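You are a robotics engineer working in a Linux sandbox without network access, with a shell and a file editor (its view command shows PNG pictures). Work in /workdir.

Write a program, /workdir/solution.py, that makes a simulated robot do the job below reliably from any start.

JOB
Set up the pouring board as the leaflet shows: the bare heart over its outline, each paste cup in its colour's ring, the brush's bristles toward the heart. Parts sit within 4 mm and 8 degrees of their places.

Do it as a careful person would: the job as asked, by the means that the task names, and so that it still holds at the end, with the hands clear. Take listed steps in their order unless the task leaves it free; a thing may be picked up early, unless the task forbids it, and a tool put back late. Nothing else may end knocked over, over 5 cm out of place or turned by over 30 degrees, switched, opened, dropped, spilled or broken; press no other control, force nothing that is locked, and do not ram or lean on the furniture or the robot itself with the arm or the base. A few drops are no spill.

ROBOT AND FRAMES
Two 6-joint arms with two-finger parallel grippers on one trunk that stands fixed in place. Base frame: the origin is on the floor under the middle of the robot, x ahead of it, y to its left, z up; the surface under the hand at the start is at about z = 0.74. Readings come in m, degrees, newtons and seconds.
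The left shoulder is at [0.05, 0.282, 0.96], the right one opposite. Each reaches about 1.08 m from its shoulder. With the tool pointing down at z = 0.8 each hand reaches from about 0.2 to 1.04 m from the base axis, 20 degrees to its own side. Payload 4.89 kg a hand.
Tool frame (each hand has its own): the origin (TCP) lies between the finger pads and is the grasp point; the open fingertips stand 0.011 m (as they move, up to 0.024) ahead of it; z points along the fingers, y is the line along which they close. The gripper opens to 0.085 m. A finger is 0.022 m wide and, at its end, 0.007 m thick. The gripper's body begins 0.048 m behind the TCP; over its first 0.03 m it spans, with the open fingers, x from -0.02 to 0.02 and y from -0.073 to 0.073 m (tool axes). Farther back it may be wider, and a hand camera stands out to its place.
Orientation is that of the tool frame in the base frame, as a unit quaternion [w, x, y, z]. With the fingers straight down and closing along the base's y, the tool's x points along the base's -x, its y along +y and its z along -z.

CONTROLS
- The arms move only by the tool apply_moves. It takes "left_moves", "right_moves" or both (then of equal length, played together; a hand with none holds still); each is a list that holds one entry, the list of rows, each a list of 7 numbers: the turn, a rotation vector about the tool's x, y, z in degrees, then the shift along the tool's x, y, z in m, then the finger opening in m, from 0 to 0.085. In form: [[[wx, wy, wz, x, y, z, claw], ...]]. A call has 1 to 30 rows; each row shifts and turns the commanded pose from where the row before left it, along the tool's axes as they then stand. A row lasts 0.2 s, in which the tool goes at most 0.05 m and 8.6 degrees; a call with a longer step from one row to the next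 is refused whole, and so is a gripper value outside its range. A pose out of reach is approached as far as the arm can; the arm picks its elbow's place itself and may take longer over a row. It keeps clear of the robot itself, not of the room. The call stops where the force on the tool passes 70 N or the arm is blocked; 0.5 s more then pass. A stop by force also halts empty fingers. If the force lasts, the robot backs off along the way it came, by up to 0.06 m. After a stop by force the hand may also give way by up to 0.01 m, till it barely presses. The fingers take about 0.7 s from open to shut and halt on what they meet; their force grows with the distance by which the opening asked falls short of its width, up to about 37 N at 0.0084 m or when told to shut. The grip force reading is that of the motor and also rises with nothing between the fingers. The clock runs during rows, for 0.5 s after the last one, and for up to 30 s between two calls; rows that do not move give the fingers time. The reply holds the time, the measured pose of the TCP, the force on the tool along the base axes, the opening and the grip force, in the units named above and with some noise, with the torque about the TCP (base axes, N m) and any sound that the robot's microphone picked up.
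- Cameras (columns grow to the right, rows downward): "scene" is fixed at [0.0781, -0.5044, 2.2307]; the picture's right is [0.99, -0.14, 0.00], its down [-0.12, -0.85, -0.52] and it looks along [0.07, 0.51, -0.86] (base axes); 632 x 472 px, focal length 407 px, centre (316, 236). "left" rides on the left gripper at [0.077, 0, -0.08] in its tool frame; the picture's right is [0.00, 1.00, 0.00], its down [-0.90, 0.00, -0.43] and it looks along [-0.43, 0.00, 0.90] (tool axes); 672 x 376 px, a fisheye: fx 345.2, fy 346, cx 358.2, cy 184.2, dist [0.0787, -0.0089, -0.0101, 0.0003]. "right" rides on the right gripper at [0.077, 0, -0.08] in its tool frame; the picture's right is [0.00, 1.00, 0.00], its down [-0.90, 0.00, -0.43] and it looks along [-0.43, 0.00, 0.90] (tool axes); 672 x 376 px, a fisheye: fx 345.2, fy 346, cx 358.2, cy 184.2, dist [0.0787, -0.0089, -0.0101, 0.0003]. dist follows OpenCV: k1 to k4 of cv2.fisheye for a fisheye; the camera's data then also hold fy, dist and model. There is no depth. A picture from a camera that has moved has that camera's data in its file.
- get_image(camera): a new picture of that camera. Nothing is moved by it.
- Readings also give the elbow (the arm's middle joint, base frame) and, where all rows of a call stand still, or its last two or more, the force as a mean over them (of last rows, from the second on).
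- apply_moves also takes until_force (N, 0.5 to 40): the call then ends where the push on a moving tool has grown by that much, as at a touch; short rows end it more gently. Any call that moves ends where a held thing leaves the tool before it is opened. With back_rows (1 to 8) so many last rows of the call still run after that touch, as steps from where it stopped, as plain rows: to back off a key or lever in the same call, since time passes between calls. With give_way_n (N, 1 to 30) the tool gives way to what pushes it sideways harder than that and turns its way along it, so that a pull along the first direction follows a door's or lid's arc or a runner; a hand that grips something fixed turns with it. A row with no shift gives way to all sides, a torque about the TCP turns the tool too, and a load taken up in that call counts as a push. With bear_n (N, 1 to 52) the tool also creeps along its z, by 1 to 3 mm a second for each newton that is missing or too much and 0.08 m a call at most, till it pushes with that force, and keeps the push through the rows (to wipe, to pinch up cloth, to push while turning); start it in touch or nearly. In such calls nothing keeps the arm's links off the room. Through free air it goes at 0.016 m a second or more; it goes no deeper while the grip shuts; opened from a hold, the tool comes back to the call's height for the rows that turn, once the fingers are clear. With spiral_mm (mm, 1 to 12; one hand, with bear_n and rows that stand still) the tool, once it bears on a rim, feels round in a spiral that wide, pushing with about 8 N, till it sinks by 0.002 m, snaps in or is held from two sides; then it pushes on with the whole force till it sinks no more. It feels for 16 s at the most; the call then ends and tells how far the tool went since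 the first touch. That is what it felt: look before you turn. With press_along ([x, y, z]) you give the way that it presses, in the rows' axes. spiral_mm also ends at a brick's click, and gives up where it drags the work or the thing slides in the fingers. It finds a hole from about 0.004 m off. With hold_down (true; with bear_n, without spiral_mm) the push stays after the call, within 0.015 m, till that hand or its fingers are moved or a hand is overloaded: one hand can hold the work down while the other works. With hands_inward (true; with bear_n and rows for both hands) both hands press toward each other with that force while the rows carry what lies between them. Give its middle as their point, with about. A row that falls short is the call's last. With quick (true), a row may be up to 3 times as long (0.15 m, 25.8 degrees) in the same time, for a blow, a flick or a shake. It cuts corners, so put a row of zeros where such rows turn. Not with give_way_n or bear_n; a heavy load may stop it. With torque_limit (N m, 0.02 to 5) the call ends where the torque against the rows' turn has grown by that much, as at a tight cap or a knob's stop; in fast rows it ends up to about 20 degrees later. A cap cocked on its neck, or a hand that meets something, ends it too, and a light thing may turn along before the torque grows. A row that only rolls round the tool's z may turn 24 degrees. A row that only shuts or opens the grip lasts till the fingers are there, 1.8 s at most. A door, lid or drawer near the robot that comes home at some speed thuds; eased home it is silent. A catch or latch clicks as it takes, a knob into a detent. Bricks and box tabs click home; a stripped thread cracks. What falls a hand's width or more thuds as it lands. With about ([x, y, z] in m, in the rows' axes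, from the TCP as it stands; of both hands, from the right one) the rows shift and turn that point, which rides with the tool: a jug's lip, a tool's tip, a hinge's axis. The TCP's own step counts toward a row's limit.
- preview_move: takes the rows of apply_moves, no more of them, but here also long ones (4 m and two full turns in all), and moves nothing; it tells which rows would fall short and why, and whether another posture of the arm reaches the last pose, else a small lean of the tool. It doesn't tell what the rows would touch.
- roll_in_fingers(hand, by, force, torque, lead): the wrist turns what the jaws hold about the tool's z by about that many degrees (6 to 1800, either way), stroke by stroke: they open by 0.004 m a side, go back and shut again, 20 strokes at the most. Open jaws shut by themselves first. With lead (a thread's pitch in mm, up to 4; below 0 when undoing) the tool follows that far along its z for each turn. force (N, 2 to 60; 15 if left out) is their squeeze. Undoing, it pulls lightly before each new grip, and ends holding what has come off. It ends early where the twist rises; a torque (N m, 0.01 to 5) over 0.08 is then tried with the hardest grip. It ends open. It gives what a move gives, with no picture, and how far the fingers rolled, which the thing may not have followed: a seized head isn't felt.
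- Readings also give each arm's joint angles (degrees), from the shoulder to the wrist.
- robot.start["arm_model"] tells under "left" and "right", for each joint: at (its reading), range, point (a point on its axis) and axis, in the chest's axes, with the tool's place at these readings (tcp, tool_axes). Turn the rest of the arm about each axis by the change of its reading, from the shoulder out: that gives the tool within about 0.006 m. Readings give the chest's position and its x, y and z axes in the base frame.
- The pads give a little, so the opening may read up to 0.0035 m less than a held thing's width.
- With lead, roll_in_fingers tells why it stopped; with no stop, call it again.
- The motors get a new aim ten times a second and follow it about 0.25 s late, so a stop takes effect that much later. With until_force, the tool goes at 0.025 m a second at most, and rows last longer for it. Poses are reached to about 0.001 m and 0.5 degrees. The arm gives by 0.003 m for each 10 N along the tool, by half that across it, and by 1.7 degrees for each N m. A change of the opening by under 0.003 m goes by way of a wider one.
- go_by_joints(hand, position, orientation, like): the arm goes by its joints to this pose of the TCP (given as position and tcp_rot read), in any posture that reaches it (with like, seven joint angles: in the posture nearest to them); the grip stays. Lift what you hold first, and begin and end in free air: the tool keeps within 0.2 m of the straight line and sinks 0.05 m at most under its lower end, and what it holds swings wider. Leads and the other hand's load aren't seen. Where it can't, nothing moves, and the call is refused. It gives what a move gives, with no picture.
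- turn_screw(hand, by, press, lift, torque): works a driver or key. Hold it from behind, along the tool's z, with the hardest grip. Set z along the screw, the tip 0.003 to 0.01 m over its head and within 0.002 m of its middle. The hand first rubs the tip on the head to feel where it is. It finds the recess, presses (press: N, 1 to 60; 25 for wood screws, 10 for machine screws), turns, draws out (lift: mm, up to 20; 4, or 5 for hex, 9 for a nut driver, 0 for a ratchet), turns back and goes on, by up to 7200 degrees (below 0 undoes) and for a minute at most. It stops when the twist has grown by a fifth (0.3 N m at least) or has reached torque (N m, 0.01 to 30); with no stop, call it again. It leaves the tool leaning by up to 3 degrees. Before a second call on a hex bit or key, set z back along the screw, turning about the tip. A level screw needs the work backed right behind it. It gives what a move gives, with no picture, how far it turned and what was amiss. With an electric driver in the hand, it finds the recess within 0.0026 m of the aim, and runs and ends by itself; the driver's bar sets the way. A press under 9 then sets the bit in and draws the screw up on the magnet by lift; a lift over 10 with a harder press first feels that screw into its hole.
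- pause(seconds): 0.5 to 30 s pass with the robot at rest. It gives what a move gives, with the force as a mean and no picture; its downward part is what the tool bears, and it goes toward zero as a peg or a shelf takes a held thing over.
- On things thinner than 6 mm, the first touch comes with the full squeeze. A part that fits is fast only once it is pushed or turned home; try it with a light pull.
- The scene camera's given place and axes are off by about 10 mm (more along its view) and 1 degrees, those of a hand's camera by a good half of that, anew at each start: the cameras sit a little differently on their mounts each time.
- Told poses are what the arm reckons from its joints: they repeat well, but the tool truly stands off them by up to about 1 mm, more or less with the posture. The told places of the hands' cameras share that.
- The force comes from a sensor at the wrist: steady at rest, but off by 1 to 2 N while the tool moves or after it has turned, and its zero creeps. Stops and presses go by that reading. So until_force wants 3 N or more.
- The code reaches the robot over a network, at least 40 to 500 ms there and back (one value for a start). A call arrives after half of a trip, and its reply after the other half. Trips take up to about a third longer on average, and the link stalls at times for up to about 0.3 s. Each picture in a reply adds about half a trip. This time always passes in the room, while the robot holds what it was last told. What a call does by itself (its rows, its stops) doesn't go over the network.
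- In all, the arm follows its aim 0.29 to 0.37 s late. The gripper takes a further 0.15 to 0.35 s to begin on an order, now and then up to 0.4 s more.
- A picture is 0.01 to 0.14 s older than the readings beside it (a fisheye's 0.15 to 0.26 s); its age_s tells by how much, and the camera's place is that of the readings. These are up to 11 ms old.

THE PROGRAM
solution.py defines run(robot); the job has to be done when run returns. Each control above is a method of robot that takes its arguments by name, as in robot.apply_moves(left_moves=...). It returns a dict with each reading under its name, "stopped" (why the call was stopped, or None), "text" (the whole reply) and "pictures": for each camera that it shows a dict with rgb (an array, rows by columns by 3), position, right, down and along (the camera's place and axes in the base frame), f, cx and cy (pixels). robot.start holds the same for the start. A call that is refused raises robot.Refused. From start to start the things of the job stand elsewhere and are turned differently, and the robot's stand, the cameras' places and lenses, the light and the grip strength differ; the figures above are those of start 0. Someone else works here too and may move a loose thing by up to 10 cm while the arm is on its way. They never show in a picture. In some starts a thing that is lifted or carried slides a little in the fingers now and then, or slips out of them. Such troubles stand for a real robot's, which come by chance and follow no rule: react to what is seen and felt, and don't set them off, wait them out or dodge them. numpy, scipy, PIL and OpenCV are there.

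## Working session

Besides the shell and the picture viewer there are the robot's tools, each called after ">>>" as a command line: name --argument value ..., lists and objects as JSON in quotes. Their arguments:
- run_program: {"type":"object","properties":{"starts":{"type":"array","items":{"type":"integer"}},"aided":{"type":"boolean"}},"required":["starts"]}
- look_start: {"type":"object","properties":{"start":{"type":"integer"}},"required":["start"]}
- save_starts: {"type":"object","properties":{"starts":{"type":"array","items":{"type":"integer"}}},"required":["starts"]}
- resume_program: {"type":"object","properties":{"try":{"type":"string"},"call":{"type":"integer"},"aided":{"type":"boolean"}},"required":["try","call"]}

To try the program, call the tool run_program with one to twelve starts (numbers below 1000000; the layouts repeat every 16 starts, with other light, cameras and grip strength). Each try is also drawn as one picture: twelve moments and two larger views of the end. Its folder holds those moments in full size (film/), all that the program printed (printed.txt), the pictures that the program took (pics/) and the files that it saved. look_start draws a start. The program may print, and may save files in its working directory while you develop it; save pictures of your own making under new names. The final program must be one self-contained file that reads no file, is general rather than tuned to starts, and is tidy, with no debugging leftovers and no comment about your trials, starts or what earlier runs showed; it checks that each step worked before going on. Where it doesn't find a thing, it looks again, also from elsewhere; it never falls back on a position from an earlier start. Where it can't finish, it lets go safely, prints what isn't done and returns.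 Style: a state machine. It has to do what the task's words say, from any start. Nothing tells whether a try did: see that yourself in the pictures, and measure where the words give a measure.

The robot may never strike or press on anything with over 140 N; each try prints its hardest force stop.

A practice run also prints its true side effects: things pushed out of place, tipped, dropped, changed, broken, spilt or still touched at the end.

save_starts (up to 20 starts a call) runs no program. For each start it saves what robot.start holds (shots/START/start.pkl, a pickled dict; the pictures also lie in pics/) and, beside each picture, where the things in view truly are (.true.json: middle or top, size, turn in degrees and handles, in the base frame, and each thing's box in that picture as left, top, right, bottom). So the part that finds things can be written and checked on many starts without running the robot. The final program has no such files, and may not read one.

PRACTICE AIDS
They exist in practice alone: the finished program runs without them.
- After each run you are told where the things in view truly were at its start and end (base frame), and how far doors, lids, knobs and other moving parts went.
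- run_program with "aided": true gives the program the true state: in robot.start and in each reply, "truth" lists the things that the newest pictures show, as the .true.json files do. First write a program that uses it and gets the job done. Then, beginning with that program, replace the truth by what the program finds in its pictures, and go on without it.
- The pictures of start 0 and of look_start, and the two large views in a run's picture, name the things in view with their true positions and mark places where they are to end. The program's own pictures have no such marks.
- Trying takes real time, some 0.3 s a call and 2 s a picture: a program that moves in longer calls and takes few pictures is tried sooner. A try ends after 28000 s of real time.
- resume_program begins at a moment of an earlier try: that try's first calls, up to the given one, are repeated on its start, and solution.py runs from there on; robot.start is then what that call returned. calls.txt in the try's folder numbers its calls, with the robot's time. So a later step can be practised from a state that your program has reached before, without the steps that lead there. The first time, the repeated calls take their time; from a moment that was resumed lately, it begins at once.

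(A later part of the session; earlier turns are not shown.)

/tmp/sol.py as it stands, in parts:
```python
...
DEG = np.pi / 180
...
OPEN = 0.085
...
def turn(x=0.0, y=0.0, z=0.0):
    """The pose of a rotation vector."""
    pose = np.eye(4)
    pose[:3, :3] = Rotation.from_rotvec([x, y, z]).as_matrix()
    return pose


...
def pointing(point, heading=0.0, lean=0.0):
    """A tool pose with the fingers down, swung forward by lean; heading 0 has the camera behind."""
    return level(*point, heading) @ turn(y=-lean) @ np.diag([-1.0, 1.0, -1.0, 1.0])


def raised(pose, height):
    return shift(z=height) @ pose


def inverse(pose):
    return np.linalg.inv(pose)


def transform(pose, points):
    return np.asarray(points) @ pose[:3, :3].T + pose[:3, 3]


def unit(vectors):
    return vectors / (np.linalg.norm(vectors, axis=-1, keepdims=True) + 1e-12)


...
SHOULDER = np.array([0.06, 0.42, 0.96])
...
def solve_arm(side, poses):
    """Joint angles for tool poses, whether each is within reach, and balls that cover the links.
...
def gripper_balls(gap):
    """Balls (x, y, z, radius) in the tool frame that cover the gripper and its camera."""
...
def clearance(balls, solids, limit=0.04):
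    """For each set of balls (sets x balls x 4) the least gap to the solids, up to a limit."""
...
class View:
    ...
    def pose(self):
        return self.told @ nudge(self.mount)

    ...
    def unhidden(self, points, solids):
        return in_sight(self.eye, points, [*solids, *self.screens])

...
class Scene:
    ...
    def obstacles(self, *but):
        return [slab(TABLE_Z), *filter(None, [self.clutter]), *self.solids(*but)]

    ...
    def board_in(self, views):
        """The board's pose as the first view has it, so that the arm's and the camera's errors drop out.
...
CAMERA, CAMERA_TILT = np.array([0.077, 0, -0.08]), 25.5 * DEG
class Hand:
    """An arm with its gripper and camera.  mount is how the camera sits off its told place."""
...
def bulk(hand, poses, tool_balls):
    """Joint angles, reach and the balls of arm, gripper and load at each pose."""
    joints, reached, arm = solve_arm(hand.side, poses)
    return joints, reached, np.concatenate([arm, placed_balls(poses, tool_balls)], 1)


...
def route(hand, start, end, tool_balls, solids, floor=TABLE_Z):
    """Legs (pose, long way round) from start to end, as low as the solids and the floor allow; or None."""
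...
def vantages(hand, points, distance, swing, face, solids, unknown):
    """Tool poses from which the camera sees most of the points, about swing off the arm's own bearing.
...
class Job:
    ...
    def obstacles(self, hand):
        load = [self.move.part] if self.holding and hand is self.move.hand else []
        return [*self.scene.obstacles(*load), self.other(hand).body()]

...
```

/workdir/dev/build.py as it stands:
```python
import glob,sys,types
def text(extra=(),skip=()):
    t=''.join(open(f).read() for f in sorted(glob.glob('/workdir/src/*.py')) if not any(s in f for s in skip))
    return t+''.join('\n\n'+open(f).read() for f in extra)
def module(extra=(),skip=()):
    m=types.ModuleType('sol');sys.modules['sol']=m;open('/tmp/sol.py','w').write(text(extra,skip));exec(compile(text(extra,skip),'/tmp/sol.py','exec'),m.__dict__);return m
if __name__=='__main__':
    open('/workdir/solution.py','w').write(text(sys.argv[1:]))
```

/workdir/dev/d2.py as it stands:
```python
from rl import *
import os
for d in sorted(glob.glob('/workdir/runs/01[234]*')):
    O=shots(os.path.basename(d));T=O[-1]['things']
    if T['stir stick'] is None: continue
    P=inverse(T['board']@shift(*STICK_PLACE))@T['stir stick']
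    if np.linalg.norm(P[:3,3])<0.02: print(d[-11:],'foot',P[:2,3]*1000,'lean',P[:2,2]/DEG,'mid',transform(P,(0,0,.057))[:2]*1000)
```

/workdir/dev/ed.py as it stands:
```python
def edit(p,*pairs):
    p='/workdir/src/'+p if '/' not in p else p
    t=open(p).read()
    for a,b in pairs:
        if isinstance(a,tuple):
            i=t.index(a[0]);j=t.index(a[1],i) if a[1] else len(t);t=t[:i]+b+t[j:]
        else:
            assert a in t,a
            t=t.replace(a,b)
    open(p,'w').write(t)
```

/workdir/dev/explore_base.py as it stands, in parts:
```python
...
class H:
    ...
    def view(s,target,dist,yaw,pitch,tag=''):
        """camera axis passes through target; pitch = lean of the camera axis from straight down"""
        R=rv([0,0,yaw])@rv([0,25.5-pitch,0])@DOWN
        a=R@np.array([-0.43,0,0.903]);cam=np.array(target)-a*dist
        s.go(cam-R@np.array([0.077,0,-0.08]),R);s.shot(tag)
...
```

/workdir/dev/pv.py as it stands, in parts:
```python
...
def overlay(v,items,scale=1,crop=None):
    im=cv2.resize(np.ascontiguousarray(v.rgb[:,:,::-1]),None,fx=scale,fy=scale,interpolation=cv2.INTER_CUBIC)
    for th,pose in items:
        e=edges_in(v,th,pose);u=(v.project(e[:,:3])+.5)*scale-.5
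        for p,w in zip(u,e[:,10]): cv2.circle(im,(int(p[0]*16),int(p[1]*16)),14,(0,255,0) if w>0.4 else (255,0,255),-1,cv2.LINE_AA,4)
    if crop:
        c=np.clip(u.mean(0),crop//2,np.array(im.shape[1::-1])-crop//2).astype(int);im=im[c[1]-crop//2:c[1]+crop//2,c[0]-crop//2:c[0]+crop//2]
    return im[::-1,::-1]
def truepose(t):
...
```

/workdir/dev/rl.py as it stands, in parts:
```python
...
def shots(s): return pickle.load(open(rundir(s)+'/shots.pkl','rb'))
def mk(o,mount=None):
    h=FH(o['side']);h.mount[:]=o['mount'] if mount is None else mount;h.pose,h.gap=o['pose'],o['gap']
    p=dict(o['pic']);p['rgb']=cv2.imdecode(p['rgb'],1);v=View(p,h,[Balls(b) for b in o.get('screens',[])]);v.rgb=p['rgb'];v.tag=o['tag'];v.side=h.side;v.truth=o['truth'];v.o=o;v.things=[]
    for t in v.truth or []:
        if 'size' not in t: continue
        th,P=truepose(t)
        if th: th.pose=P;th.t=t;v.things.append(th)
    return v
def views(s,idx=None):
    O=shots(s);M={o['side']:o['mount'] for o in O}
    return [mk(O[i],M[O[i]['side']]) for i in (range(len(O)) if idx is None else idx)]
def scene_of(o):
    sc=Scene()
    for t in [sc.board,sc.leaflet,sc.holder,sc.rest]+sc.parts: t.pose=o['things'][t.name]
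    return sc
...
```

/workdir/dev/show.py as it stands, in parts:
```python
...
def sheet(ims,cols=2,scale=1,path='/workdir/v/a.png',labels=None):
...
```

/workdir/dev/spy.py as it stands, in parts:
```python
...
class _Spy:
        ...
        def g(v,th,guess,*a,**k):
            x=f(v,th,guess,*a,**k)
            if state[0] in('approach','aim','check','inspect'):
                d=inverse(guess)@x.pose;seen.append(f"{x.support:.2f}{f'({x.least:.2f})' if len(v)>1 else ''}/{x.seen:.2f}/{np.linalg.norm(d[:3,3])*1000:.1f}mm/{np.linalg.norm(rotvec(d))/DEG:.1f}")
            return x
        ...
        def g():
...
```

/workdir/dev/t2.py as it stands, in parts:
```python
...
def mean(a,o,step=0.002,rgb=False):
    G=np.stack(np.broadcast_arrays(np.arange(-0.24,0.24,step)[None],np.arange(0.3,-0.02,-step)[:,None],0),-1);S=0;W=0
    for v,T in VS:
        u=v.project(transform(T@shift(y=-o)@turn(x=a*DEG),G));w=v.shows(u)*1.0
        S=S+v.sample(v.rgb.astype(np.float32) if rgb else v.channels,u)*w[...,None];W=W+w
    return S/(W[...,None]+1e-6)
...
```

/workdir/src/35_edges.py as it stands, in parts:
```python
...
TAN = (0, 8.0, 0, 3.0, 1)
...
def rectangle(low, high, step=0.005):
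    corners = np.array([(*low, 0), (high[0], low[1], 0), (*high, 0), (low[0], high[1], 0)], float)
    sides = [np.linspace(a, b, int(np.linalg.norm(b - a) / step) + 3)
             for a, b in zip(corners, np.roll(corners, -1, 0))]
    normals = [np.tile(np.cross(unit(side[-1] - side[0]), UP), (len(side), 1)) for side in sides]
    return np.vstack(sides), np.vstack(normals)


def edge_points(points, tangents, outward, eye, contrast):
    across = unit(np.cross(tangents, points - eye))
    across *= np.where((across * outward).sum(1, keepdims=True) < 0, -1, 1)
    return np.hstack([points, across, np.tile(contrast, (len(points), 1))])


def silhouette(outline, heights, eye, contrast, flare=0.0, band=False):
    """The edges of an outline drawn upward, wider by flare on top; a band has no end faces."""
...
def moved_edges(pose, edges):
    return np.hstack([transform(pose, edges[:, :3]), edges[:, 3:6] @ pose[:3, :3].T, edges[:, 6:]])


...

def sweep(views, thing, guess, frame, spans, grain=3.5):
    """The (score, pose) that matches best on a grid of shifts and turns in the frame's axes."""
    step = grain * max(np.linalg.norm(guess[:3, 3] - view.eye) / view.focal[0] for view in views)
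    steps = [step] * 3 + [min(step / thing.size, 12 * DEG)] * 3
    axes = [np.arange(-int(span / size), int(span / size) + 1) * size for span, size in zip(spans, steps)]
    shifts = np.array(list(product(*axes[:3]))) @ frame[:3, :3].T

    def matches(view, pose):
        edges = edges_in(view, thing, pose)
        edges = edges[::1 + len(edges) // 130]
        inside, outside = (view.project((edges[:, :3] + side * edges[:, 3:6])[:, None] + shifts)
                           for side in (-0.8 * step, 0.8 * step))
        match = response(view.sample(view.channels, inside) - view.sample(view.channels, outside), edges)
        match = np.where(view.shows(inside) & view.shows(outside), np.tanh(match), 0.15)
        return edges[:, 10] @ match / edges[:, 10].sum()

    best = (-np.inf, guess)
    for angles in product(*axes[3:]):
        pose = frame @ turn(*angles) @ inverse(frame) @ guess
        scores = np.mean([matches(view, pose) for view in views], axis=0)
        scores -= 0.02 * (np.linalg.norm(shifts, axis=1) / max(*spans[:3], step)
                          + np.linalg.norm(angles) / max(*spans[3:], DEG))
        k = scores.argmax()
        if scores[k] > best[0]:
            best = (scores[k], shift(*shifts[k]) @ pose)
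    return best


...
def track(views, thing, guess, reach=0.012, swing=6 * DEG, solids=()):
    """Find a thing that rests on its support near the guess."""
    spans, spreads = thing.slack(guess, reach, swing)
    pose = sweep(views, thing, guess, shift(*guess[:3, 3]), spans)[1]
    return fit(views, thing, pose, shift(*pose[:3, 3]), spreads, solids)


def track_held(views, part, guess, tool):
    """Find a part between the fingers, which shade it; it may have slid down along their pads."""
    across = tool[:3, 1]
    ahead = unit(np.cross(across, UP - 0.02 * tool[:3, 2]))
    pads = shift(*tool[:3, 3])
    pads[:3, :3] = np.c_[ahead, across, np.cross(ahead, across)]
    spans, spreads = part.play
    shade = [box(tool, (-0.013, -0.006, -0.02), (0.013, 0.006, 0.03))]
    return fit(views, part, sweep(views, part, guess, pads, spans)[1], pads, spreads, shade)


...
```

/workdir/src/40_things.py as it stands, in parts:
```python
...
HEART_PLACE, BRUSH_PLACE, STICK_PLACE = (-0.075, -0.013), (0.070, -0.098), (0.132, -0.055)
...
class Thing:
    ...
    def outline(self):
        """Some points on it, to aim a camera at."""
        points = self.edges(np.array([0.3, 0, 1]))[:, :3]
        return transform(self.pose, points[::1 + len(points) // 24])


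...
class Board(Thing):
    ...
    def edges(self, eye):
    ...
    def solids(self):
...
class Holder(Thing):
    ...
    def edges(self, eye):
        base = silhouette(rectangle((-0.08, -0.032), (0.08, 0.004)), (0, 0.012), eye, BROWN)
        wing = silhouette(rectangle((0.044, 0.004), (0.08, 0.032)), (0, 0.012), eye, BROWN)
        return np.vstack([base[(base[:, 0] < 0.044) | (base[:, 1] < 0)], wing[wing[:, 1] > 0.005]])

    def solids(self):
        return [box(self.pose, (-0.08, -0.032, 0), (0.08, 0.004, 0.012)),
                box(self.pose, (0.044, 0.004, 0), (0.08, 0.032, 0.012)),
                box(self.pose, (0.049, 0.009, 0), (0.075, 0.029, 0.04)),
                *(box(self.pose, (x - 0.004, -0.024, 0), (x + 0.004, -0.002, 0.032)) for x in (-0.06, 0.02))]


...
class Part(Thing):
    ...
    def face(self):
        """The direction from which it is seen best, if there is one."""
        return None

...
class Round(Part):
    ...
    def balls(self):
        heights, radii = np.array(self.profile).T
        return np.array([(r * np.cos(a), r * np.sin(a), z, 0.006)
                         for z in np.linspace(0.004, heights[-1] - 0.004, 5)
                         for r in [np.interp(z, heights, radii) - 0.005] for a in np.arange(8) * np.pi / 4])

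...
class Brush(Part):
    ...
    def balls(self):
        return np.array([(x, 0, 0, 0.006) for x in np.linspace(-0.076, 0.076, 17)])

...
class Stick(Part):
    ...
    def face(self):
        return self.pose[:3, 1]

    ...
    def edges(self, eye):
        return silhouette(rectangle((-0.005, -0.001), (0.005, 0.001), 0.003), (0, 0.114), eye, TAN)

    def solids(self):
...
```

```bash
cd /workdir/dev && python score.py '015*'; python d2.py | tail -8; grep -h "STOP st" ../runs/015*/log.txt | cut -c1-120 | sort | uniq -c; for s in 64 65 66 67 68 70 71 72; do echo $s $(grep -c "^plan" ../runs/015_start$s/log.txt); done; grep -B2 -A3 "!!" ../runs/015_start67/log.txt | cut -c1-200; grep -B2 -A3 "!!" ../runs/015_start72/log.txt | cut -c1-200
```

```text
015_start64 ok  ris 0.4 0.5 0.9 0.9 | plyw 0.9/0° | silv 0.6 | gold 0.1 | red  0.1 | drop 1.5 | dabb 3.0/0° | stir 0.6
015_start65 ok  ris 1.0 0.0 1.4 1.4 | plyw 1.0/1° | silv 0.0 | gold 1.0 | red  1.0 | drop 1.0 | dabb 2.2/0° | stir 1.4
015_start66 ok  ris 0.7 1.2 0.9 1.3 | plyw 0.6/1° | silv 1.2 | gold 0.5 | red  0.4 | drop 0.9 | dabb 0.6/0° | stir 2.2/t4
015_start67 ok  ris 1.8 0.5 0.9 1.8 | plyw 1.2/0° | silv 0.5 | gold 1.8 | red  1.2 | drop 0.6 | dabb 0.6/0° | stir 2.4/t3
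015_start68 ok  ris 0.9 0.8 0.8 0.7 | plyw 1.3/0° | silv 0.8 | gold 0.8 | red  1.0 | drop 2.2 | dabb 1.5/0° | stir 2.5/t3
015_start70 ok  ris 1.5 0.5 1.0 0.8 | plyw 2.2/0° | silv 1.1 | gold 2.6 | red  1.6 | drop 0.3 | dabb 0.8/0° | stir 2.0/t3
015_start71 ok  ris 1.5 0.9 0.6 0.3 | plyw 0.5/-1° | silv 1.3 | gold 1.5 | red  1.0 | drop 0.6 | dabb 1.9/0° | stir 2.5/t3
015_start72 ok  ris 1.9 0.5 1.1 0.8 | plyw 0.7/0° | silv 1.1 | gold 0.4 | red  1.3 | drop 0.3 | dabb 2.3/0° | stir 2.1/t1
013_start44 foot [-0.25  -0.303] lean [0.396 0.021] mid [ 0.144 -0.282]
013_start46 foot [-0.057 -1.111] lean [ 0.087 -2.638] mid [ 0.03  -3.735]
013_start47 foot [0.019 0.835] lean [-2.689 -1.324] mid [-2.656 -0.482]
014_start53 foot [-0.452 -1.528] lean [4.477 0.16 ] mid [ 4.002 -1.369]
014_start58 foot [-0.916 -0.059] lean [2.148 0.082] mid [1.222 0.022]
014_start59 foot [1.666 0.516] lean [-5.391 -0.079] mid [-3.698  0.438]
014_start62 foot [-0.13   0.706] lean [3.004 0.071] mid [2.859 0.777]
014_start63 foot [-1.641  1.034] lean [3.141 0.257] mid [1.484 1.29 ]
      1    STOP stopped in row 8 (left hand): the held thing left the tool; the commanded pose is now the measured one 
64 12
65 14
66 12
67 16
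68 12
70 12
71 12
72 15
  approach c145 v39 t313 cpu0 err [-1.4  0.3  0.5] tilt 0.0/0 yaw 0.3 0.95/0.70/0.7mm/0.3 0.85/0.66/1.0mm/0.0 0.88/0.61/0.6mm/0.0
  grasp c148 v39 t320 cpu0 gap 0.0066
!! aim c152 v39 Trouble('the right arm fell short (out of reach)') err [-135.8 -330.8   78.5] tilt 22.2/0 yaw -110.9
recover c152 v39 t334 cpu0 
  aim c163 v40 t364 cpu0 err [-0.8  0.4 -0.1] tilt 22.1/22 yaw 0.0 B[0. 0.] 0.94/0.94/6.9mm/2.9
  set_down c170 v40 t379 cpu0  feel False [-0.2  0.2  0.2]
--
  approach c183 v44 t405 cpu0 err [-1.2 -0.2  0.5] tilt 0.0/0 yaw 0.0 0.93/0.70/0.9mm/0.4 0.85/0.67/0.7mm/0.1 0.88/0.61/0.7mm/0.4
  grasp c186 v44 t412 cpu0 gap 0.0066
!! aim c190 v44 Trouble('the right arm fell short (out of reach)') err [-136.  -331.3   79.3] tilt 21.8/0 yaw -112.1
recover c190 v44 t427 cpu0 
  aim c199 v45 t454 cpu0 err [-2.1  0.6  0.4] tilt 22.2/22 yaw -0.2 B[0. 0.] 0.92/0.94/6.3mm/2.7
  set_down c206 v45 t468 cpu0  feel False [ 0.2 -0.4  0.3]
--
  approach c219 v49 t494 cpu0 err [-1.8 -0.   0.5] tilt 0.0/0 yaw 0.7 0.94/0.71/0.7mm/0.2 0.84/0.67/0.8mm/0.0 0.82/0.61/1.0mm/0.1
  grasp c222 v49 t501 cpu0 gap 0.0066
!! aim c226 v49 Trouble('the right arm fell short (out of reach)') err [-137.  -331.4   78.8] tilt 21.9/0 yaw -111.0
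recover c226 v49 t516 cpu0 
  aim c235 v50 t543 cpu0 err [-2.4 -0.3  0.6] tilt 21.5/22 yaw 0.0 B[0. 0.] 0.91/0.94/8.6mm/2.2
  set_down c242 v50 t557 cpu0  feel False [-0.3 -0.1 -0.2]
  check c109 v31 t220 cpu0 err [-1.  -1.6  0. ] tilt 0.0/0 seat True off 0.2 B[-0.3 -0.7] 0.90/1.00/0.2mm/0.0
plan c109 v31 t220 cpu1 riser cup 3 left lean 0,0 cost 0.3  from [ 0.704 -0.192  0.74 ]
!! approach c116 v33 Trouble('the riser cup 3 is not where it was') 0.90/1.00/1.4mm/0.0 0.09/1.00/10.5mm/0.0 err [59.5 29.8  0. ] tilt 0.0/0
recover c117 v33 t234 cpu0 
search c125 v35 t253 cpu1 2 views
plan c125 v35 t253 cpu1 riser cup 3 left lean 0,0 cost 0.3  from [ 0.643 -0.223  0.74 ]
--
  grasp c213 v53 t417 cpu0 gap 0.0544
   STOP stopped in row 8 (left hand): the held thing left the tool; the commanded pose is now the measured one 
!! carry c215 v53 Trouble('the left arm fell short (stopped in row 8 (left hand): the held thing left the tool; the commanded pose is now the measured one)') err [-1.1 -1.2  0.5] tilt 0.0/0
recover c217 v53 t424 cpu0 
search c224 v55 t442 cpu1 2 views
plan c224 v55 t442 cpu2 gold paste cup left lean 0,0 cost 0.2  from [ 0.61  -0.162  0.74 ]
  approach c235 v58 t467 cpu0 err [-0.7 -1.2  0.5] tilt 0.0/0 0.94/1.00/1.1mm/0.0 0.97/1.00/0.4mm/0.0 0.94/1.00/1.8mm/0.0
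  grasp c237 v58 t471 cpu0 gap 0.0461
!! carry c237 v58 Trouble('the gold paste cup has slipped out of the fingers') err [-0.7 -1.2  0.5] tilt 0.0/0
recover c239 v58 t474 cpu0 
search c246 v60 t491 cpu1 2 views
plan c246 v60 t491 cpu2 gold paste cup left lean 0,0 cost 0.2  from [ 0.61  -0.167  0.74 ]
```

```bash
cd /workdir/runs/015_start67; ls; sed -n '148,153p' calls.txt | cut -c1-400; grep -n "^plan" log.txt | cut -c1-150; grep -A3 "^recover c226" log.txt; sed -n '/recover c226/,/plan.*silver/p' log.txt | cut -c1-200; cd ../../dev; python - <<'EOF'
from rl import *
O=shots(67)
for i,o in enumerate(O):
    if o['tag']=='aim heart': print(i,o['side'],o['pose'][:3,3],o['pose'][:3,2],o['tool'][:3,3],o['tool'][:3,2],solve_arm(o['side'],o['pose'][None])[0]/DEG)
import os
for d in sorted(glob.glob('/workdir/runs/01[345]*')):
    O=shots(os.path.basename(d));T={t['name']:t for o in O for t in o['truth'] or [] if 'size' in t}
    b=T['pouring board'];B=inverse(truepose(b)[1]);print((transform(B,T['dabbing brush']['centre'])[:2]-BRUSH_PLACE)*1000,(transform(B,T['bare plywood heart']['centre'])[:2]-HEART_PLACE)*1000,end=' | ')
EOF
```

```text
calls.txt
film
film.png
log.txt
pics
printed.txt
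shots.pkl
solution.py
148 319.7 s apply_moves
149 321.8 s apply_moves
150 328.0 s apply_moves
151 329.7 s apply_moves
152 334.4 s apply_moves
153 336.4 s apply_moves
4:plan c45 v16 t98 cpu2 riser cup 1 left lean 0,0 cost 0.1  from [ 0.499 -0.016  0.74 ]
10:plan c66 v21 t158 cpu2 riser cup 3 left lean 0,0 cost 0.2  from [ 0.51  -0.171  0.74 ]
16:plan c87 v26 t195 cpu1 riser cup 2 right lean 0,0 cost 0.2  from [ 0.79  -0.059  0.74 ]
22:plan c111 v31 t242 cpu1 riser cup 4 right lean 15,15 cost 0.6  from [ 0.903 -0.065  0.74 ]
28:plan c133 v36 t282 cpu1 heart left lean 54,54 cost 3.8  from [0.663 0.536 0.775]
36:plan c174 v41 t386 cpu1 heart left lean 54,54 cost 3.8  from [0.663 0.537 0.775]
44:plan c210 v46 t476 cpu2 heart left lean 48,54 cost 3.9  from [0.664 0.536 0.775]
52:plan c246 v51 t564 cpu1 heart left lean 54,48 cost 3.9  from [0.664 0.537 0.775]
58:plan c279 v56 t641 cpu2 silver paste cup right lean 0,0 cost 0.2  from [ 0.758 -0.147  0.74 ]
64:plan c303 v61 t689 cpu2 gold paste cup right lean 0,0 cost 0.1  from [ 0.597 -0.118  0.74 ]
70:plan c325 v66 t728 cpu2 red paste cup right lean 0,0 cost 0.3  from [ 0.651 -0.015  0.74 ]
76:plan c347 v71 t768 cpu1 dropper right lean 0,0 cost 0.1  from [ 0.682 -0.178  0.74 ]
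82:plan c369 v76 t810 cpu0 brush left lean 0,0 cost 3.0  from [0.505 0.508 0.768]
88:plan c394 v81 t861 cpu0 stir stick left lean 15,15 cost 1.5  from [0.525 0.424 0.752]
96:plan c444 v92 t971 cpu0 stir stick right lean 0,0 cost 0.9  from [0.348 0.303 0.754]
102:plan c476 v99 t1046 cpu0 
recover c226 v49 t516 cpu0 
  aim c235 v50 t543 cpu0 err [-2.4 -0.3  0.6] tilt 21.5/22 yaw 0.0 B[0. 0.] 0.91/0.94/8.6mm/2.2
  set_down c242 v50 t557 cpu0  feel False [-0.3 -0.1 -0.2]
  check c246 v51 t564 cpu0 err [-1.   0.7  0.5] tilt 0.0/0 yaw 0.1 seat False off 1.3 B[0. 0.] 0.98/1.00/1.3mm/0.1
recover c226 v49 t516 cpu0 
  aim c235 v50 t543 cpu0 err [-2.4 -0.3  0.6] tilt 21.5/22 yaw 0.0 B[0. 0.] 0.91/0.94/8.6mm/2.2
  set_down c242 v50 t557 cpu0  feel False [-0.3 -0.1 -0.2]
  check c246 v51 t564 cpu0 err [-1.   0.7  0.5] tilt 0.0/0 yaw 0.1 seat False off 1.3 B[0. 0.] 0.98/1.00/1.3mm/0.1
plan c246 v51 t564 cpu1 heart left lean 54,48 cost 3.9  from [0.664 0.537 0.775]
  approach c255 v54 t583 cpu0 err [-1.2  0.6  0.5] tilt 0.0/0 yaw 0.3 0.89/0.78/0.2mm/0.2 0.83/0.73/0.1mm/0.0 0.82/0.67/0.7mm/0.1
  grasp c258 v54 t590 cpu0 gap 0.0066
  aim c268 v55 t617 cpu0 err [-0.7  0.7 -0.7] tilt 28.4/29 yaw -0.2 B[0.3 0.2] 0.98/0.96/8.8mm/2.2
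  set_down c275 v55 t632 cpu0  feel False [-0.3 -0.5 -0.1]
  check c279 v56 t641 cpu0 err [-0.8  0.2  0.5] tilt 0.0/0 yaw 0.3 seat True off 0.1 B[-0.1 -0.2] 0.93/1.00/0.1mm/0.2
plan c279 v56 t641 cpu2 silver paste cup right lean 0,0 cost 0.2  from [ 0.758 -0.147  0.74 ]
39 right [0.576 0.379 0.951] [ 0.268  0.413 -0.87 ] [0.667 0.605 0.847] [ 0.558 -0.739 -0.377] [[ 47.897  55.671  47.08  131.941  85.54   -8.153]]
44 right [0.577 0.377 0.952] [ 0.275  0.412 -0.869] [0.667 0.604 0.847] [ 0.551 -0.744 -0.378] [[ 47.855  55.456  47.573 132.475  85.826  -8.316]]
49 right [0.577 0.378 0.952] [ 0.271  0.416 -0.868] [0.668 0.604 0.848] [ 0.562 -0.741 -0.367] [[ 47.803  55.449  47.51  132.408  85.491  -8.119]]
54 right [0.487 0.15  1.027] [ 0.045  0.065 -0.997] [0.591 0.172 0.893] [-0.874 -0.105 -0.475] [[ 41.966  27.507  73.802 105.755  88.961 -11.278]]
[-1.95  -0.296] [-0.27   0.374] | [1.717 0.237] [-0.779 -0.325] | [-0.  1.] [ 0. -0.] | [-400.  -30.] [-1. -1.] | [-4.122 -1.584] [ 0.159 -1.102] | [1.386 1.227] [ 0.069 -0.051] | [-384.37  -126.108] [ 0.43  -0.611] | [-0.966 -0.424] [-0.117 -2.277] | [3.717 0.272] [ 0.238 -1.307] | [1.195 0.593] [-0.372 -0.964] | [-0. -1.] [-1. -1.] | [-2.359  0.58 ] [ 0.487 -0.408] | [-384.37  -126.108] [-211.327   46.027] | [-1.748 -0.563] [-1.371 -1.016] | [0.717 0.219] [-0.762 -1.324] | [-2.99  0.15] [-0.83  -0.371] | [-2. -1.] [ 1. -0.] | [-0.395 -0.489] [ 0.487 -0.408] | [-0.127 -0.558] [ 0.015 -1.22 ] | [1.029 1.15 ] [-0.839 -1.05 ] | [0.717 0.219] [-1.761 -1.342] | [-1.18  -1.482] [-0.27   0.374] | [-2.282  0.167] [0.203 0.693] | 
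```

```bash
cd /workdir/dev; cat > b1.py <<'EOF'
from rl import *
import os
for d in sorted(glob.glob('/workdir/runs/01[45]*')):
    O=shots(os.path.basename(d));out=[]
    for i,o in enumerate(O):
        if o['tag'] in('approach brush','aim brush','check brush') or o['tag']=='inspect ':
            v=mk(o);sc=scene_of(o);b=sc.tools[0];T={t['name']:t for t in o['truth'] if 'size' in t}
            if 'dabbing brush' not in T: continue
            t=T['dabbing brush']
            if o['tag']=='aim brush':
                out.append(f"| aim {transform(inverse(b.pose),t['centre'])[0]*1000:5.1f} |");continue
            s=track([v],b,b.pose,0.008,4*DEG,sc.solids(b))
            if o['tag'][:3]=='app': out.append(f"{-transform(inverse(s.pose),t['centre'])[0]*1000:5.1f}")
            else:
                B=sc.board_in([v]);out.append(f"{(transform(inverse(B),s.pose[:3,3])[0]-BRUSH_PLACE[0])*1000:5.1f}")
                tr=(transform(inverse(sc.board.pose),t['centre'])[0]-BRUSH_PLACE[0])*1000
    if out: print(d[-2:],*out,f'true(vs my board) {tr:.1f}')
EOF
python b1.py; sed -n '88,102p' ../runs/015_start67/log.txt | cut -c1-250
```

```text
53  -0.4  -0.3  -0.0 | aim   1.0 |   0.6   1.3   0.6 true(vs my board) 2.1
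58   0.1   0.1   0.2 | aim  -0.3 |   0.1   0.6  -0.3 true(vs my board) -0.6
59   1.8   1.3   1.3 | aim  -2.0 |  -1.7  -1.2  -1.7 true(vs my board) -2.8
62   0.6  -0.1  -0.4 | aim  -0.5 |  -0.1  -1.2  -1.0  -1.0  -1.2 true(vs my board) -1.8
63  -0.4  -0.5  -0.6 | aim   0.9 |   0.6   1.0  -0.1 true(vs my board) 0.2
64   1.2   0.8   1.1 | aim  -0.8 |  -1.9  -2.3  -1.9 true(vs my board) -2.6
65   1.3   1.2   1.7 | aim  -1.7 |  -1.0  -0.8  -2.3 true(vs my board) -1.8
66   0.3   0.3   0.6 | aim  -0.9 |   0.0   0.9  -0.3 true(vs my board) 0.2
67   1.1   1.1   1.3 | aim  -1.4 |   0.7   0.1   0.6 true(vs my board) -1.5
68  -0.1   0.2   0.2 | aim   0.4 |   1.3   1.7   0.6 true(vs my board) 1.3
70  -1.5  -1.3  -1.2 | aim   2.1 |   0.6   1.2  -0.1 true(vs my board) 1.7
71   0.4   0.4   0.3 | aim  -0.5 |  -0.6  -1.1  -1.0 true(vs my board) -0.8
72   0.8   0.6   0.5 | aim  -1.8 |  -1.1  -0.6  -1.2 true(vs my board) -1.9
plan c394 v81 t861 cpu0 stir stick left lean 15,15 cost 1.5  from [0.525 0.424 0.752]
  approach c404 v84 t879 cpu0 err [-0.9 -0.1 -0.1] tilt 3.3/2 yaw -0.4 0.99/0.70/0.6mm/0.7 0.98/0.80/0.4mm/0.3 0.96/0.80/0.2mm/0.5
  grasp c406 v84 t883 cpu0 gap 0.002
  aim c416 v86 t908 cpu1 err [  0.8   0.2 -23.2] tilt 2.2/3 yaw 179.9 B[-0.3 -0.1] 0.73(0.67)/0.51/22.7mm/2.0
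  aim c424 v88 t928 cpu1 err [ -0.1  -0.2 -43.2] tilt 1.2/0 yaw 179.9 B[-0.  -0.6] 0.71(0.59)/0.61/20.6mm/1.4
  aim c432 v90 t946 cpu1 err [ -1.7   0.5 -43.4] tilt 1.8/1 yaw -179.6 B[-0.2 -0.5] 0.68(0.52)/0.64/3.1mm/1.9
  set_down c439 v90 t961 cpu0  feel False [-0.3  0.4 -3.9]
  check c444 v92 t971 cpu2 err [-1.4  0.2 -0.2] tilt 4.4/4 yaw 0.2 seat False off 3.4 B[-0.2 -0.4] 0.88(0.79)/0.72/1.1mm/4.4
plan c444 v92 t971 cpu0 stir stick right lean 0,0 cost 0.9  from [0.348 0.303 0.754]
  approach c456 v95 t1001 cpu0 err [ 0.8  0.1 -0. ] tilt 2.3/4 yaw 0.2 0.98/0.70/0.5mm/2.1 0.99/0.70/0.1mm/0.6 0.92/0.70/2.0mm/0.3
  grasp c458 v95 t1005 cpu0 gap 0.002
  aim c464 v97 t1022 cpu1 err [-0.  -0.3  1.6] tilt 3.3/4 yaw 0.0 B[ 0.7 -0.4] 0.96(0.94)/0.49/0.2mm/2.9
  set_down c471 v97 t1036 cpu0  feel True [0.5 0.5 1.1]
  check c476 v99 t1046 cpu0 err [-0.2  0.6 -0.1] tilt 2.9/3 yaw 0.1 seat True off 2.3 B[ 0.8 -0.2] 0.80(0.76)/0.65/0.7mm/2.9
plan c476 v99 t1046 cpu0 
```

```bash
cd /workdir/dev; python - <<'EOF'
from rl import *
ims=[]
for s,I in ((67,[84,85,86,87]),(64,None),(70,None)):
    O=shots(s);I=I or [i for i,o in enumerate(O) if o['tag']=='aim stir stick'][:2]
    for v in views(s,I):
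        sc=scene_of(v.o);ims.append(overlay(v,[(sc.tools[1],sc.tools[1].pose)],2.5,460))
sheet(ims,4,0.9)
EOF
```

```text
(no output)
```

View /workdir/v/a.png

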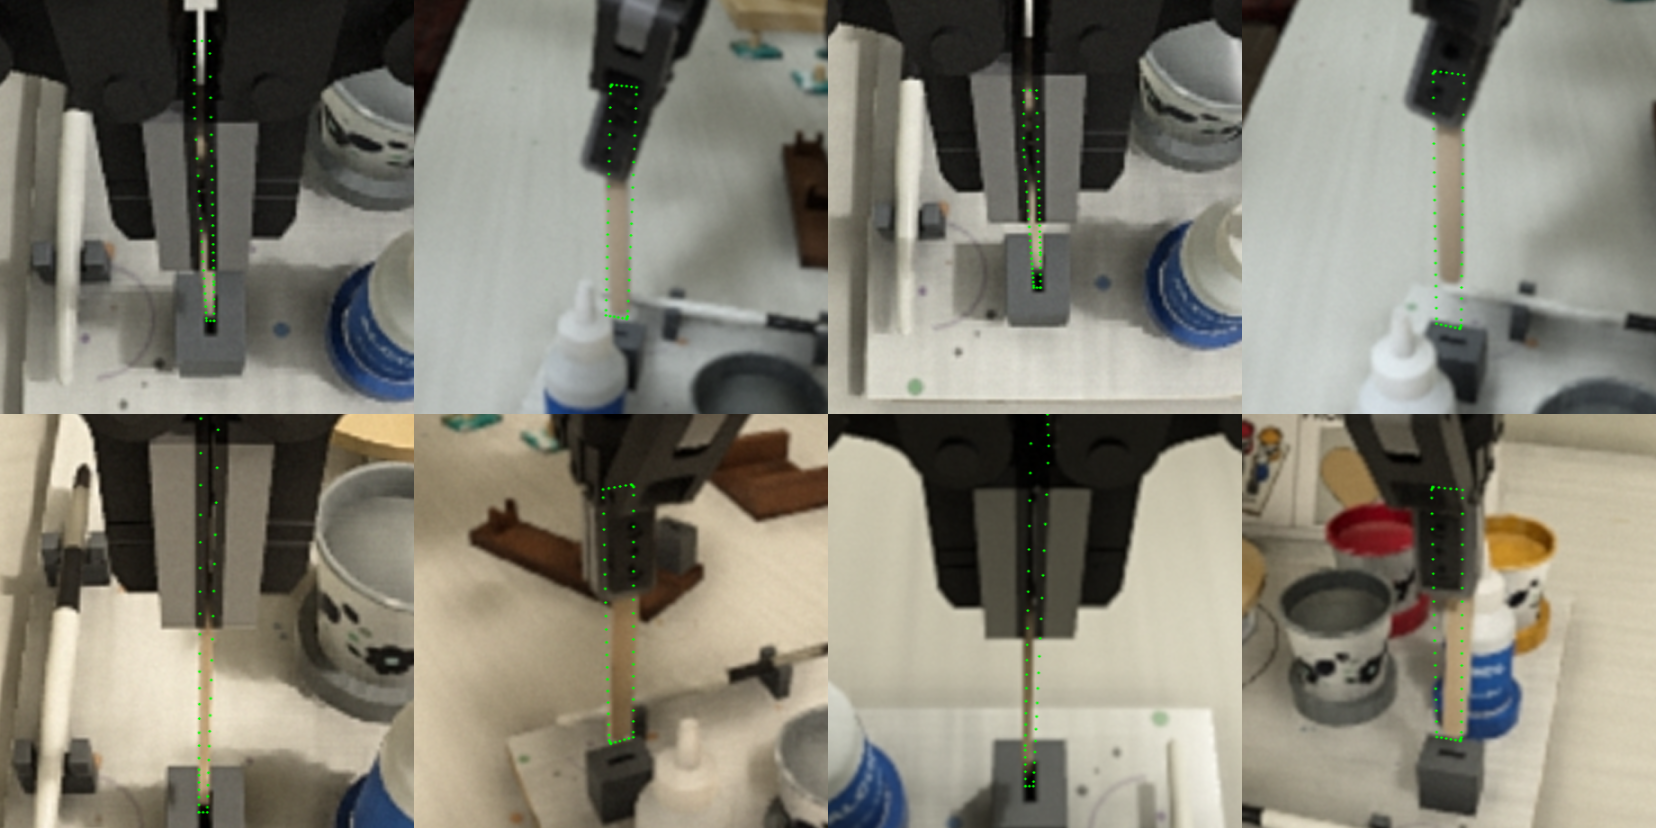

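```bash
cd /workdir && python - <<'EOF'
import sys;sys.path.insert(0,'dev')
from ed import edit
edit('35_edges.py',
('def sweep(views, thing, guess, frame, spans, grain=3.5):','def sweep(views, thing, guess, frame, spans, grain=3.5, solids=()):'),
('''        edges = edges[::1 + len(edges) // 130]
''','''        edges = edges[::1 + len(edges) // 130]
        weights = edges[:, 10] * view.unhidden(edges[:, :3], solids)
'''),
('return edges[:, 10] @ match / edges[:, 10].sum()','return weights @ match / (weights.sum() + 1)'),
('sweep(views, part, guess, pads, spans)[1]','sweep(views, part, guess, pads, spans, solids=shade)[1]'),
('''def edge_points(''','''def stadium(length, width):
    """A strip with round ends along y, from y = 0; the ends have many points, so that they count."""
    radius, angles = width / 2, (np.arange(14) + 0.5) * np.pi / 14
    along = np.linspace(radius, length - radius, 18)
    normals = np.vstack([np.tile((1.0, 0, 0), (len(along), 1)), np.c_[np.cos(angles), np.sin(angles), 0 * angles]])
    half = np.outer(np.r_[along, np.full(len(angles), along[-1])], (0, 1, 0)) + radius * normals
    return np.vstack([half, (0, length, 0) - half]), np.vstack([normals, -normals])


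def edge_points('''))
edit('40_things.py',
('''        return silhouette(rectangle((-0.005, -0.001), (0.005, 0.001), 0.003), (0, 0.114), eye, TAN)
''','''        face = turn(x=np.pi / 2)
        return moved_edges(face, silhouette(stadium(0.114, 0.01), (-0.001, 0.001), transform(inverse(face), eye), TAN))
'''))
EOF
cd dev; cat > k1.py <<'EOF'
from rl import *
import os
R=[]
for d in sorted(glob.glob('/workdir/runs/01[4-9]*')):
    O=shots(os.path.basename(d));I=[i for i,o in enumerate(O) if o['tag']=='aim stir stick']
    if len(I)<2: continue
    V=[mk(O[i]) for i in I[:2]];sc=scene_of(O[I[0]]);st=sc.tools[1];sc.board_in(V)
    t=[t for o in (O[I[1]],O[I[0]]) for t in o['truth'] if 'stir' in t['name']][0];out=[]
    for dz in (0,0.012,0.025,-0.012):
        s=track_held(V,st,raised(st.pose,dz),O[I[0]]['tool']);e=(transform(s.pose,(0,0,.057))-t['centre'])*1000
        out.append(f"{s.support:.2f}/{s.least:.2f}/{s.seen:.2f} {e[2]:5.1f}")
        if dz==0: out.append(f"{e[:2]} tilt {np.degrees(np.arccos(s.pose[2,2])):.1f}/{t['tilt']}")
    print(d[-2:],*out,sep=' | ')
EOF
python k1.py;python t6.py '01[45]*' stir
```

```text
53 | 0.93/0.91/0.51  -0.8 | [0.016 1.22 ] tilt 0.9/2 | 0.93/0.91/0.51  -0.9 | 0.93/0.91/0.51  -0.8 | 0.92/0.91/0.46  -0.8
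58 | 0.99/0.98/0.48  -0.4 | [0.86 0.01] tilt 1.2/2 | 0.99/0.98/0.48  -0.5 | 0.99/0.98/0.49  -0.5 | 0.99/0.98/0.49  -0.6
59 | 0.97/0.97/0.50  -0.3 | [ 0.289 -0.491] tilt 2.0/2 | 0.97/0.96/0.50  -0.3 | 0.63/0.52/0.55  19.0 | 0.97/0.96/0.50  -0.3
62 | 0.98/0.97/0.49   0.4 | [ 2.648 -0.912] tilt 2.1/2 | 0.98/0.97/0.49   0.4 | 0.98/0.97/0.49   0.4 | 0.98/0.97/0.49   0.4
63 | 0.92/0.87/0.44  -0.1 | [0.672 0.956] tilt 0.9/2 | 0.92/0.87/0.45  -0.1 | 0.92/0.87/0.45  -0.1 | 0.92/0.87/0.45  -0.1
64 | 0.98/0.98/0.50   0.3 | [ 0.386 -0.587] tilt 1.9/2 | 0.98/0.98/0.49   0.3 | 0.98/0.98/0.50   0.3 | 0.98/0.97/0.49   0.3
65 | 0.97/0.95/0.46  -0.5 | [-0.043  2.862] tilt 0.4/3 | 0.95/0.91/0.48  -1.1 | 0.95/0.91/0.48  -1.1 | 0.94/0.89/0.48  -1.4
66 | 0.97/0.97/0.46  -0.4 | [ 0.032 -0.154] tilt 1.4/3 | 0.97/0.97/0.47  -0.4 | 0.97/0.97/0.46  -0.3 | 0.97/0.97/0.47  -0.4
67 | 0.97/0.94/0.35   0.3 | [-0.122  0.377] tilt 2.4/3 | 0.97/0.94/0.35   0.3 | 0.97/0.92/0.35   0.3 | 0.97/0.92/0.35   0.3
68 | 0.97/0.96/0.51   0.6 | [0.494 1.021] tilt 2.2/3 | 0.98/0.97/0.50   0.6 | 0.97/0.96/0.51   0.6 | 0.96/0.96/0.51   0.6
70 | 0.97/0.95/0.48  -0.4 | [1.251 1.773] tilt 1.5/2 | 0.97/0.95/0.48  -0.4 | 0.97/0.94/0.48  -0.4 | 0.97/0.96/0.48  -0.4
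71 | 0.96/0.96/0.56   0.3 | [ 0.365 -0.199] tilt 1.2/2 | 0.97/0.96/0.56   0.3 | 0.97/0.96/0.56   0.3 | 0.96/0.96/0.56   0.3
72 | 0.94/0.92/0.53  -9.5 | [-0.738 -0.939] tilt 2.6/2 | 0.76/0.68/0.57  23.9 | 0.82/0.80/0.56  19.9 | 0.95/0.93/0.52  -9.5
```

```bash
cd /workdir/dev; sed -n '/plan.*stir/,$p' ../runs/015_start72/log.txt | cut -c1-200; python t6.py '01[45]*' stick; python - <<'EOF'
from rl import *
ims=[]
for s in (72,59):
    O=shots(s);I=[i for i,o in enumerate(O) if o['tag']=='aim stir stick'][:2]
    V=views(s,I);sc=scene_of(O[I[0]]);st=sc.tools[1];sc.board_in(V);x=track_held(V,st,st.pose,O[I[0]]['tool'])
    print([(t['centre']) for i in I for t in O[i]['truth'] if 'stir' in t['name']],transform(x.pose,(0,0,.057)),transform(st.pose,(0,0,.057)))
    for v in V: ims.append(overlay(v,[(st,x.pose)],3,560))
sheet(ims,4,0.8)
EOF
```

```text
plan c341 v80 t668 cpu0 stir stick left lean 0,0 cost 1.0  from [0.522 0.323 0.752]
  approach c350 v83 t680 cpu0 err [-1.   0.9 -0. ] tilt 1.5/2 yaw -0.0 0.97/0.70/0.1mm/1.2 0.97/0.70/0.1mm/0.1 0.98/0.70/0.1mm/0.3
  grasp c352 v83 t684 cpu0 gap 0.002
  aim c362 v85 t708 cpu1 err [-0.7 -1.  -6.2] tilt 2.5/2 yaw -0.1 B[-0.  -0.3] 0.95(0.94)/0.51/8.5mm/2.6
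  set_down c369 v85 t720 cpu0  feel True [-0.3 -0.6 20.8]
  check c374 v87 t729 cpu0 err [ 0.4 -0.7 -0. ] tilt 1.4/1 yaw -0.2 seat True off 1.4 B[ 0.3 -0.4] 0.64(0.49)/0.72/1.2mm/1.4
plan c374 v87 t729 cpu0 
inspect c384 v89 t756 cpu1  B[-0.2 -0.5] 1.00/1.00/0.4mm/0.0 B[0.  0.5] 0.92/0.92/0.7mm/0.0 B[0.  0.5] 0.97/0.92/0.8mm/0.0 B[0.  0.5] 0.97/0.86/0.1mm/0.0 B[0.  0.5] 0.70/1.00/1.0mm/0.0 B[0.  0.5] 0.73
  finish c386 v89 t762 cpu0 
stick 96 pos [0.538 0.632 0.76  0.949 0.975] err [1.25  2.256 3.792 5.623] neg [0.146 0.409 0.482 0.561]
   worst [(71, 73, 0.54), (65, 71, 0.6), (62, 74, 0.63), (67, 91, 0.75), (62, 72, 0.76)] [(72, 85, 5.6), (63, 73, 3.8), (64, 68, 3.8)]
[[0.649, 0.034, 0.848], [0.649, 0.034, 0.848]] [0.648 0.033 0.839] [0.649 0.036 0.848]
[[0.569, 0.213, 0.85], [0.569, 0.213, 0.85]] [0.569 0.213 0.85 ] [0.571 0.213 0.849]
```

View /workdir/v/a.png

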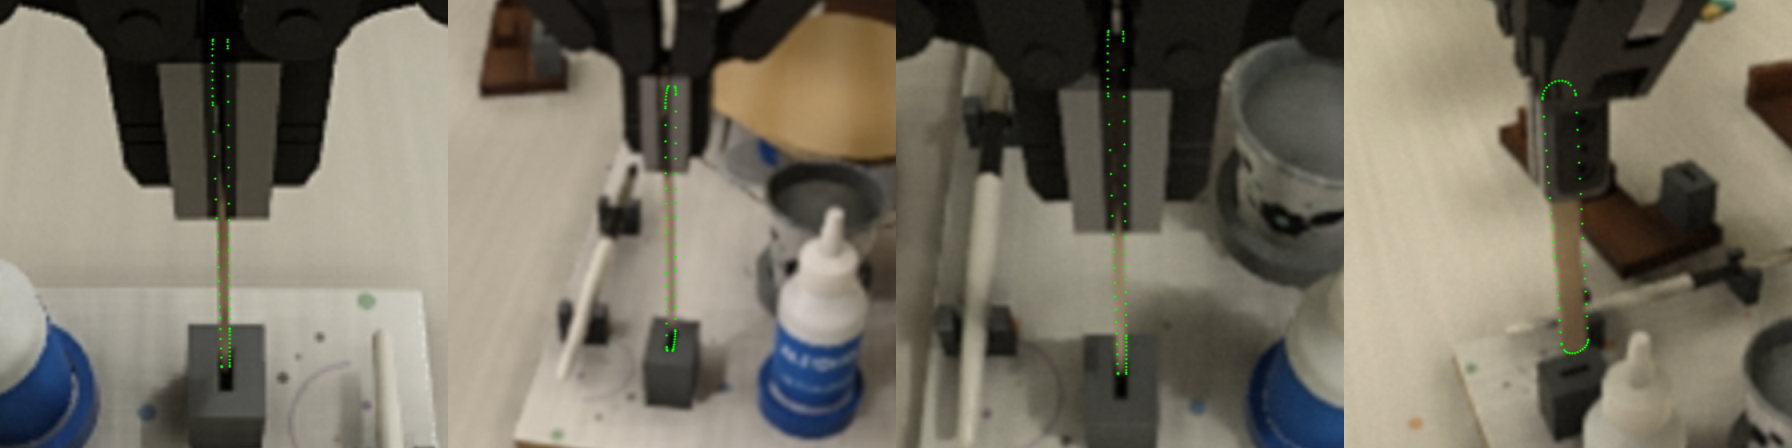

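```bash
cd /workdir/dev; cat > v1.py <<'EOF'
from rl import *
import os
class H:
    def __init__(s,side,pose=None,gap=OPEN):
        s.side=side;sg=1 if side=='left' else -1;s.shoulder=SHOULDER*[1,sg,1];s.home=pointing((0.42,0.52*sg,1.08));s.pose=s.home if pose is None else pose;s.gap=gap
    body=Hand.body
def case(d,tag='aim stir stick'):
    O=shots(d);I=[i for i,o in enumerate(O) if o['tag']==tag]
    if not I: return
    o=O[I[0]];sc=scene_of(o);st=sc.tools[1];h=H(o['side'],o['pose'],o['gap']);g=H('left' if o['side']=='right' else 'right')
    sol=[*sc.obstacles(),h.body()];P=vantages(g,st.outline(),0.28,0,st.face(),sol,[]);out=[]
    for p in P[:8]:
        eye=transform(p,CAMERA);ok=route(g,g.pose,p,gripper_balls(OPEN),sol) is not None
        out.append(f"{abs(unit(eye-st.outline().mean(0))@st.face()):.2f}{'+' if ok else '-'}")
    print(d[-2:],h.side,len(P),*out)
if __name__=='__main__':
    for d in sorted(glob.glob('/workdir/runs/01[4-9]*')): case(os.path.basename(d))
EOF
python v1.py; python - <<'EOF'
from v1 import *
O=shots(67);o=O[54];sc=scene_of(O[38]);
# reconstruct: heart over its seat
sc=scene_of(o);h=H('left',o['tool'],0.0066);g=H('right');sol=[*sc.obstacles(),h.body()]
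for p in vantages(g,sc.heart.outline(),0.28,0,None,sol,[])[:6]:
    legs=route(g,g.pose,p,gripper_balls(OPEN),sol);print(p[:3,3],p[:3,2],solve_arm('right',p[None])[0]/DEG,legs and [(l[:3,3],w) for l,w in legs])
print(solve_arm('left',o['tool'][None])[0]/DEG, h.body().balls[:13])
EOF
```

```text
53 left 55 0.05+ 0.04+ 0.73+ 0.20+ 0.84+ 0.16+ 0.24+ 0.08+
58 left 54 0.81+ 0.71+ 0.85+ 0.87+ 0.01+ 0.01+ 0.18+ 0.76+
59 left 48 0.82+ 0.77+ 0.78+ 0.85+ 0.79+ 0.77+ 0.76+ 0.71+
62 right 49 0.82+ 0.76+ 0.79+ 0.83+ 0.84+ 0.74+ 0.74+ 0.66+
63 left 45 0.71+ 0.85+ 0.01+ 0.01+ 0.76+ 0.24+ 0.77+ 0.90+
64 left 48 0.82+ 0.75+ 0.78+ 0.85+ 0.81+ 0.78+ 0.73+ 0.77+
65 right 49 0.20+ 0.23+ 0.05+ 0.05+ 0.87+ 0.83+ 0.68+ 0.12+
66 left 49 0.11+ 0.09+ 0.15+ 0.86+ 0.18+ 0.81+ 0.15+ 0.65+
67 left 46 0.82+ 0.80+ 0.86+ 0.74+ 0.68+ 0.57+ 0.78+ 0.79+
68 left 50 0.16+ 0.10+ 0.75+ 0.08+ 0.87+ 0.19+ 0.86+ 0.80+
70 left 53 0.80+ 0.05+ 0.04+ 0.86+ 0.83+ 0.68+ 0.13+ 0.12+
71 left 20 0.71+ 0.80+ 0.69+ 0.71+ 0.84+ 0.77+ 0.70+ 0.66+
72 left 53 0.16+ 0.12+ 0.11+ 0.78+ 0.14+ 0.86+ 0.16+ 0.80+
[0.488 0.151 1.027] [ 0.047  0.063 -0.997] [[ 42.034  27.618  73.621 105.654  89.132 -11.095]] [(array([ 0.42, -0.52,  1.08]), False), (array([0.488, 0.151, 1.08 ]), False), (array([0.488, 0.151, 1.027]), False)]
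[0.448 0.098 0.987] [ 0.295  0.394 -0.87 ] [[ 38.463  13.75  111.005 153.445  82.822 -12.861]] [(array([ 0.42, -0.52,  1.08]), False), (array([0.448, 0.098, 1.08 ]), False), (array([0.448, 0.098, 0.987]), False)]
[0.463 0.117 1.006] [ 0.2    0.267 -0.943] [[ 40.051  17.105  97.717 133.85   85.657 -12.383]] [(array([ 0.42, -0.52,  1.08]), False), (array([0.463, 0.117, 1.08 ]), False), (array([0.463, 0.117, 1.006]), False)]
[0.479 0.139 1.036] [-0.109 -0.146 -0.983] [[ 42.772  34.521  58.209  82.398  91.884 -10.22 ]] [(array([ 0.42, -0.52,  1.08]), False), (array([0.479, 0.139, 1.08 ]), False), (array([0.479, 0.139, 1.036]), False)]
[0.452 0.103 1.027] [ 0.047  0.063 -0.997] [[ 40.966  19.428  85.442 109.269  89.05  -12.16 ]] [(array([ 0.42, -0.52,  1.08]), False), (array([0.452, 0.103, 1.08 ]), False), (array([0.452, 0.103, 1.027]), False)]
[0.427 0.069 1.006] [ 0.2    0.267 -0.943] [[ 38.538   9.398 107.52  135.832  85.165 -13.819]] [(array([ 0.42, -0.52,  1.08]), False), (array([0.427, 0.069, 1.08 ]), False), (array([0.427, 0.069, 1.006]), False)]
[[  6.766  53.446  54.025  46.54   78.061 -83.097]] [[0.77  0.336 1.095 0.047]
 [0.726 0.341 1.11  0.047]
 [0.678 0.347 1.125 0.047]
 [0.622 0.353 1.143 0.047]
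 [0.548 0.362 1.166 0.047]
 [0.773 0.361 1.095 0.047]
 [0.765 0.291 1.095 0.047]
 [0.76  0.246 1.095 0.047]
 [0.742 0.204 1.117 0.047]
 [0.759 0.202 1.087 0.047]
 [0.781 0.2   1.047 0.047]
 [0.803 0.197 1.008 0.047]
 [0.825 0.2   1.02  0.047]]
```

```bash
cd /workdir; cat > dev/probe.py <<'EOF'
np.set_printoptions(precision=3,suppress=True,linewidth=200)
def run(robot):
    r,l=Hand(robot,'right'),Hand(robot,'left')
    print('left',l.pose,l.joints/DEG,'right',r.pose[:3,3],r.joints/DEG,solve_arm('right',r.pose[None])[0]/DEG)
    print(robot.start['text'][:900])
    l.gap=0.007;print(clearance(bulk(r,r.pose[None],gripper_balls(OPEN))[2],[l.body()],0.3))
    A=bulk(r,r.pose[None],gripper_balls(OPEN))[2][0];B=l.body().balls;D=cdist(A[:,:3],B[:,:3])-A[:,3:]-B[:,3];i,j=np.unravel_index(D.argmin(),D.shape);print(i,j,A[i],B[j])
    for d in ([0,0,-0.05],[0.05,0,0],[-0.05,0,0],[0,0.05,0]):
        v=r.pose[:3,:3].T@d
        print(d,robot.preview_move(right_moves=[[[0,0,0,*map(float,v),0.085]]])['text'][:400])
EOF
python dev/build.py dev/probe.py
```

```text
(no output)
```

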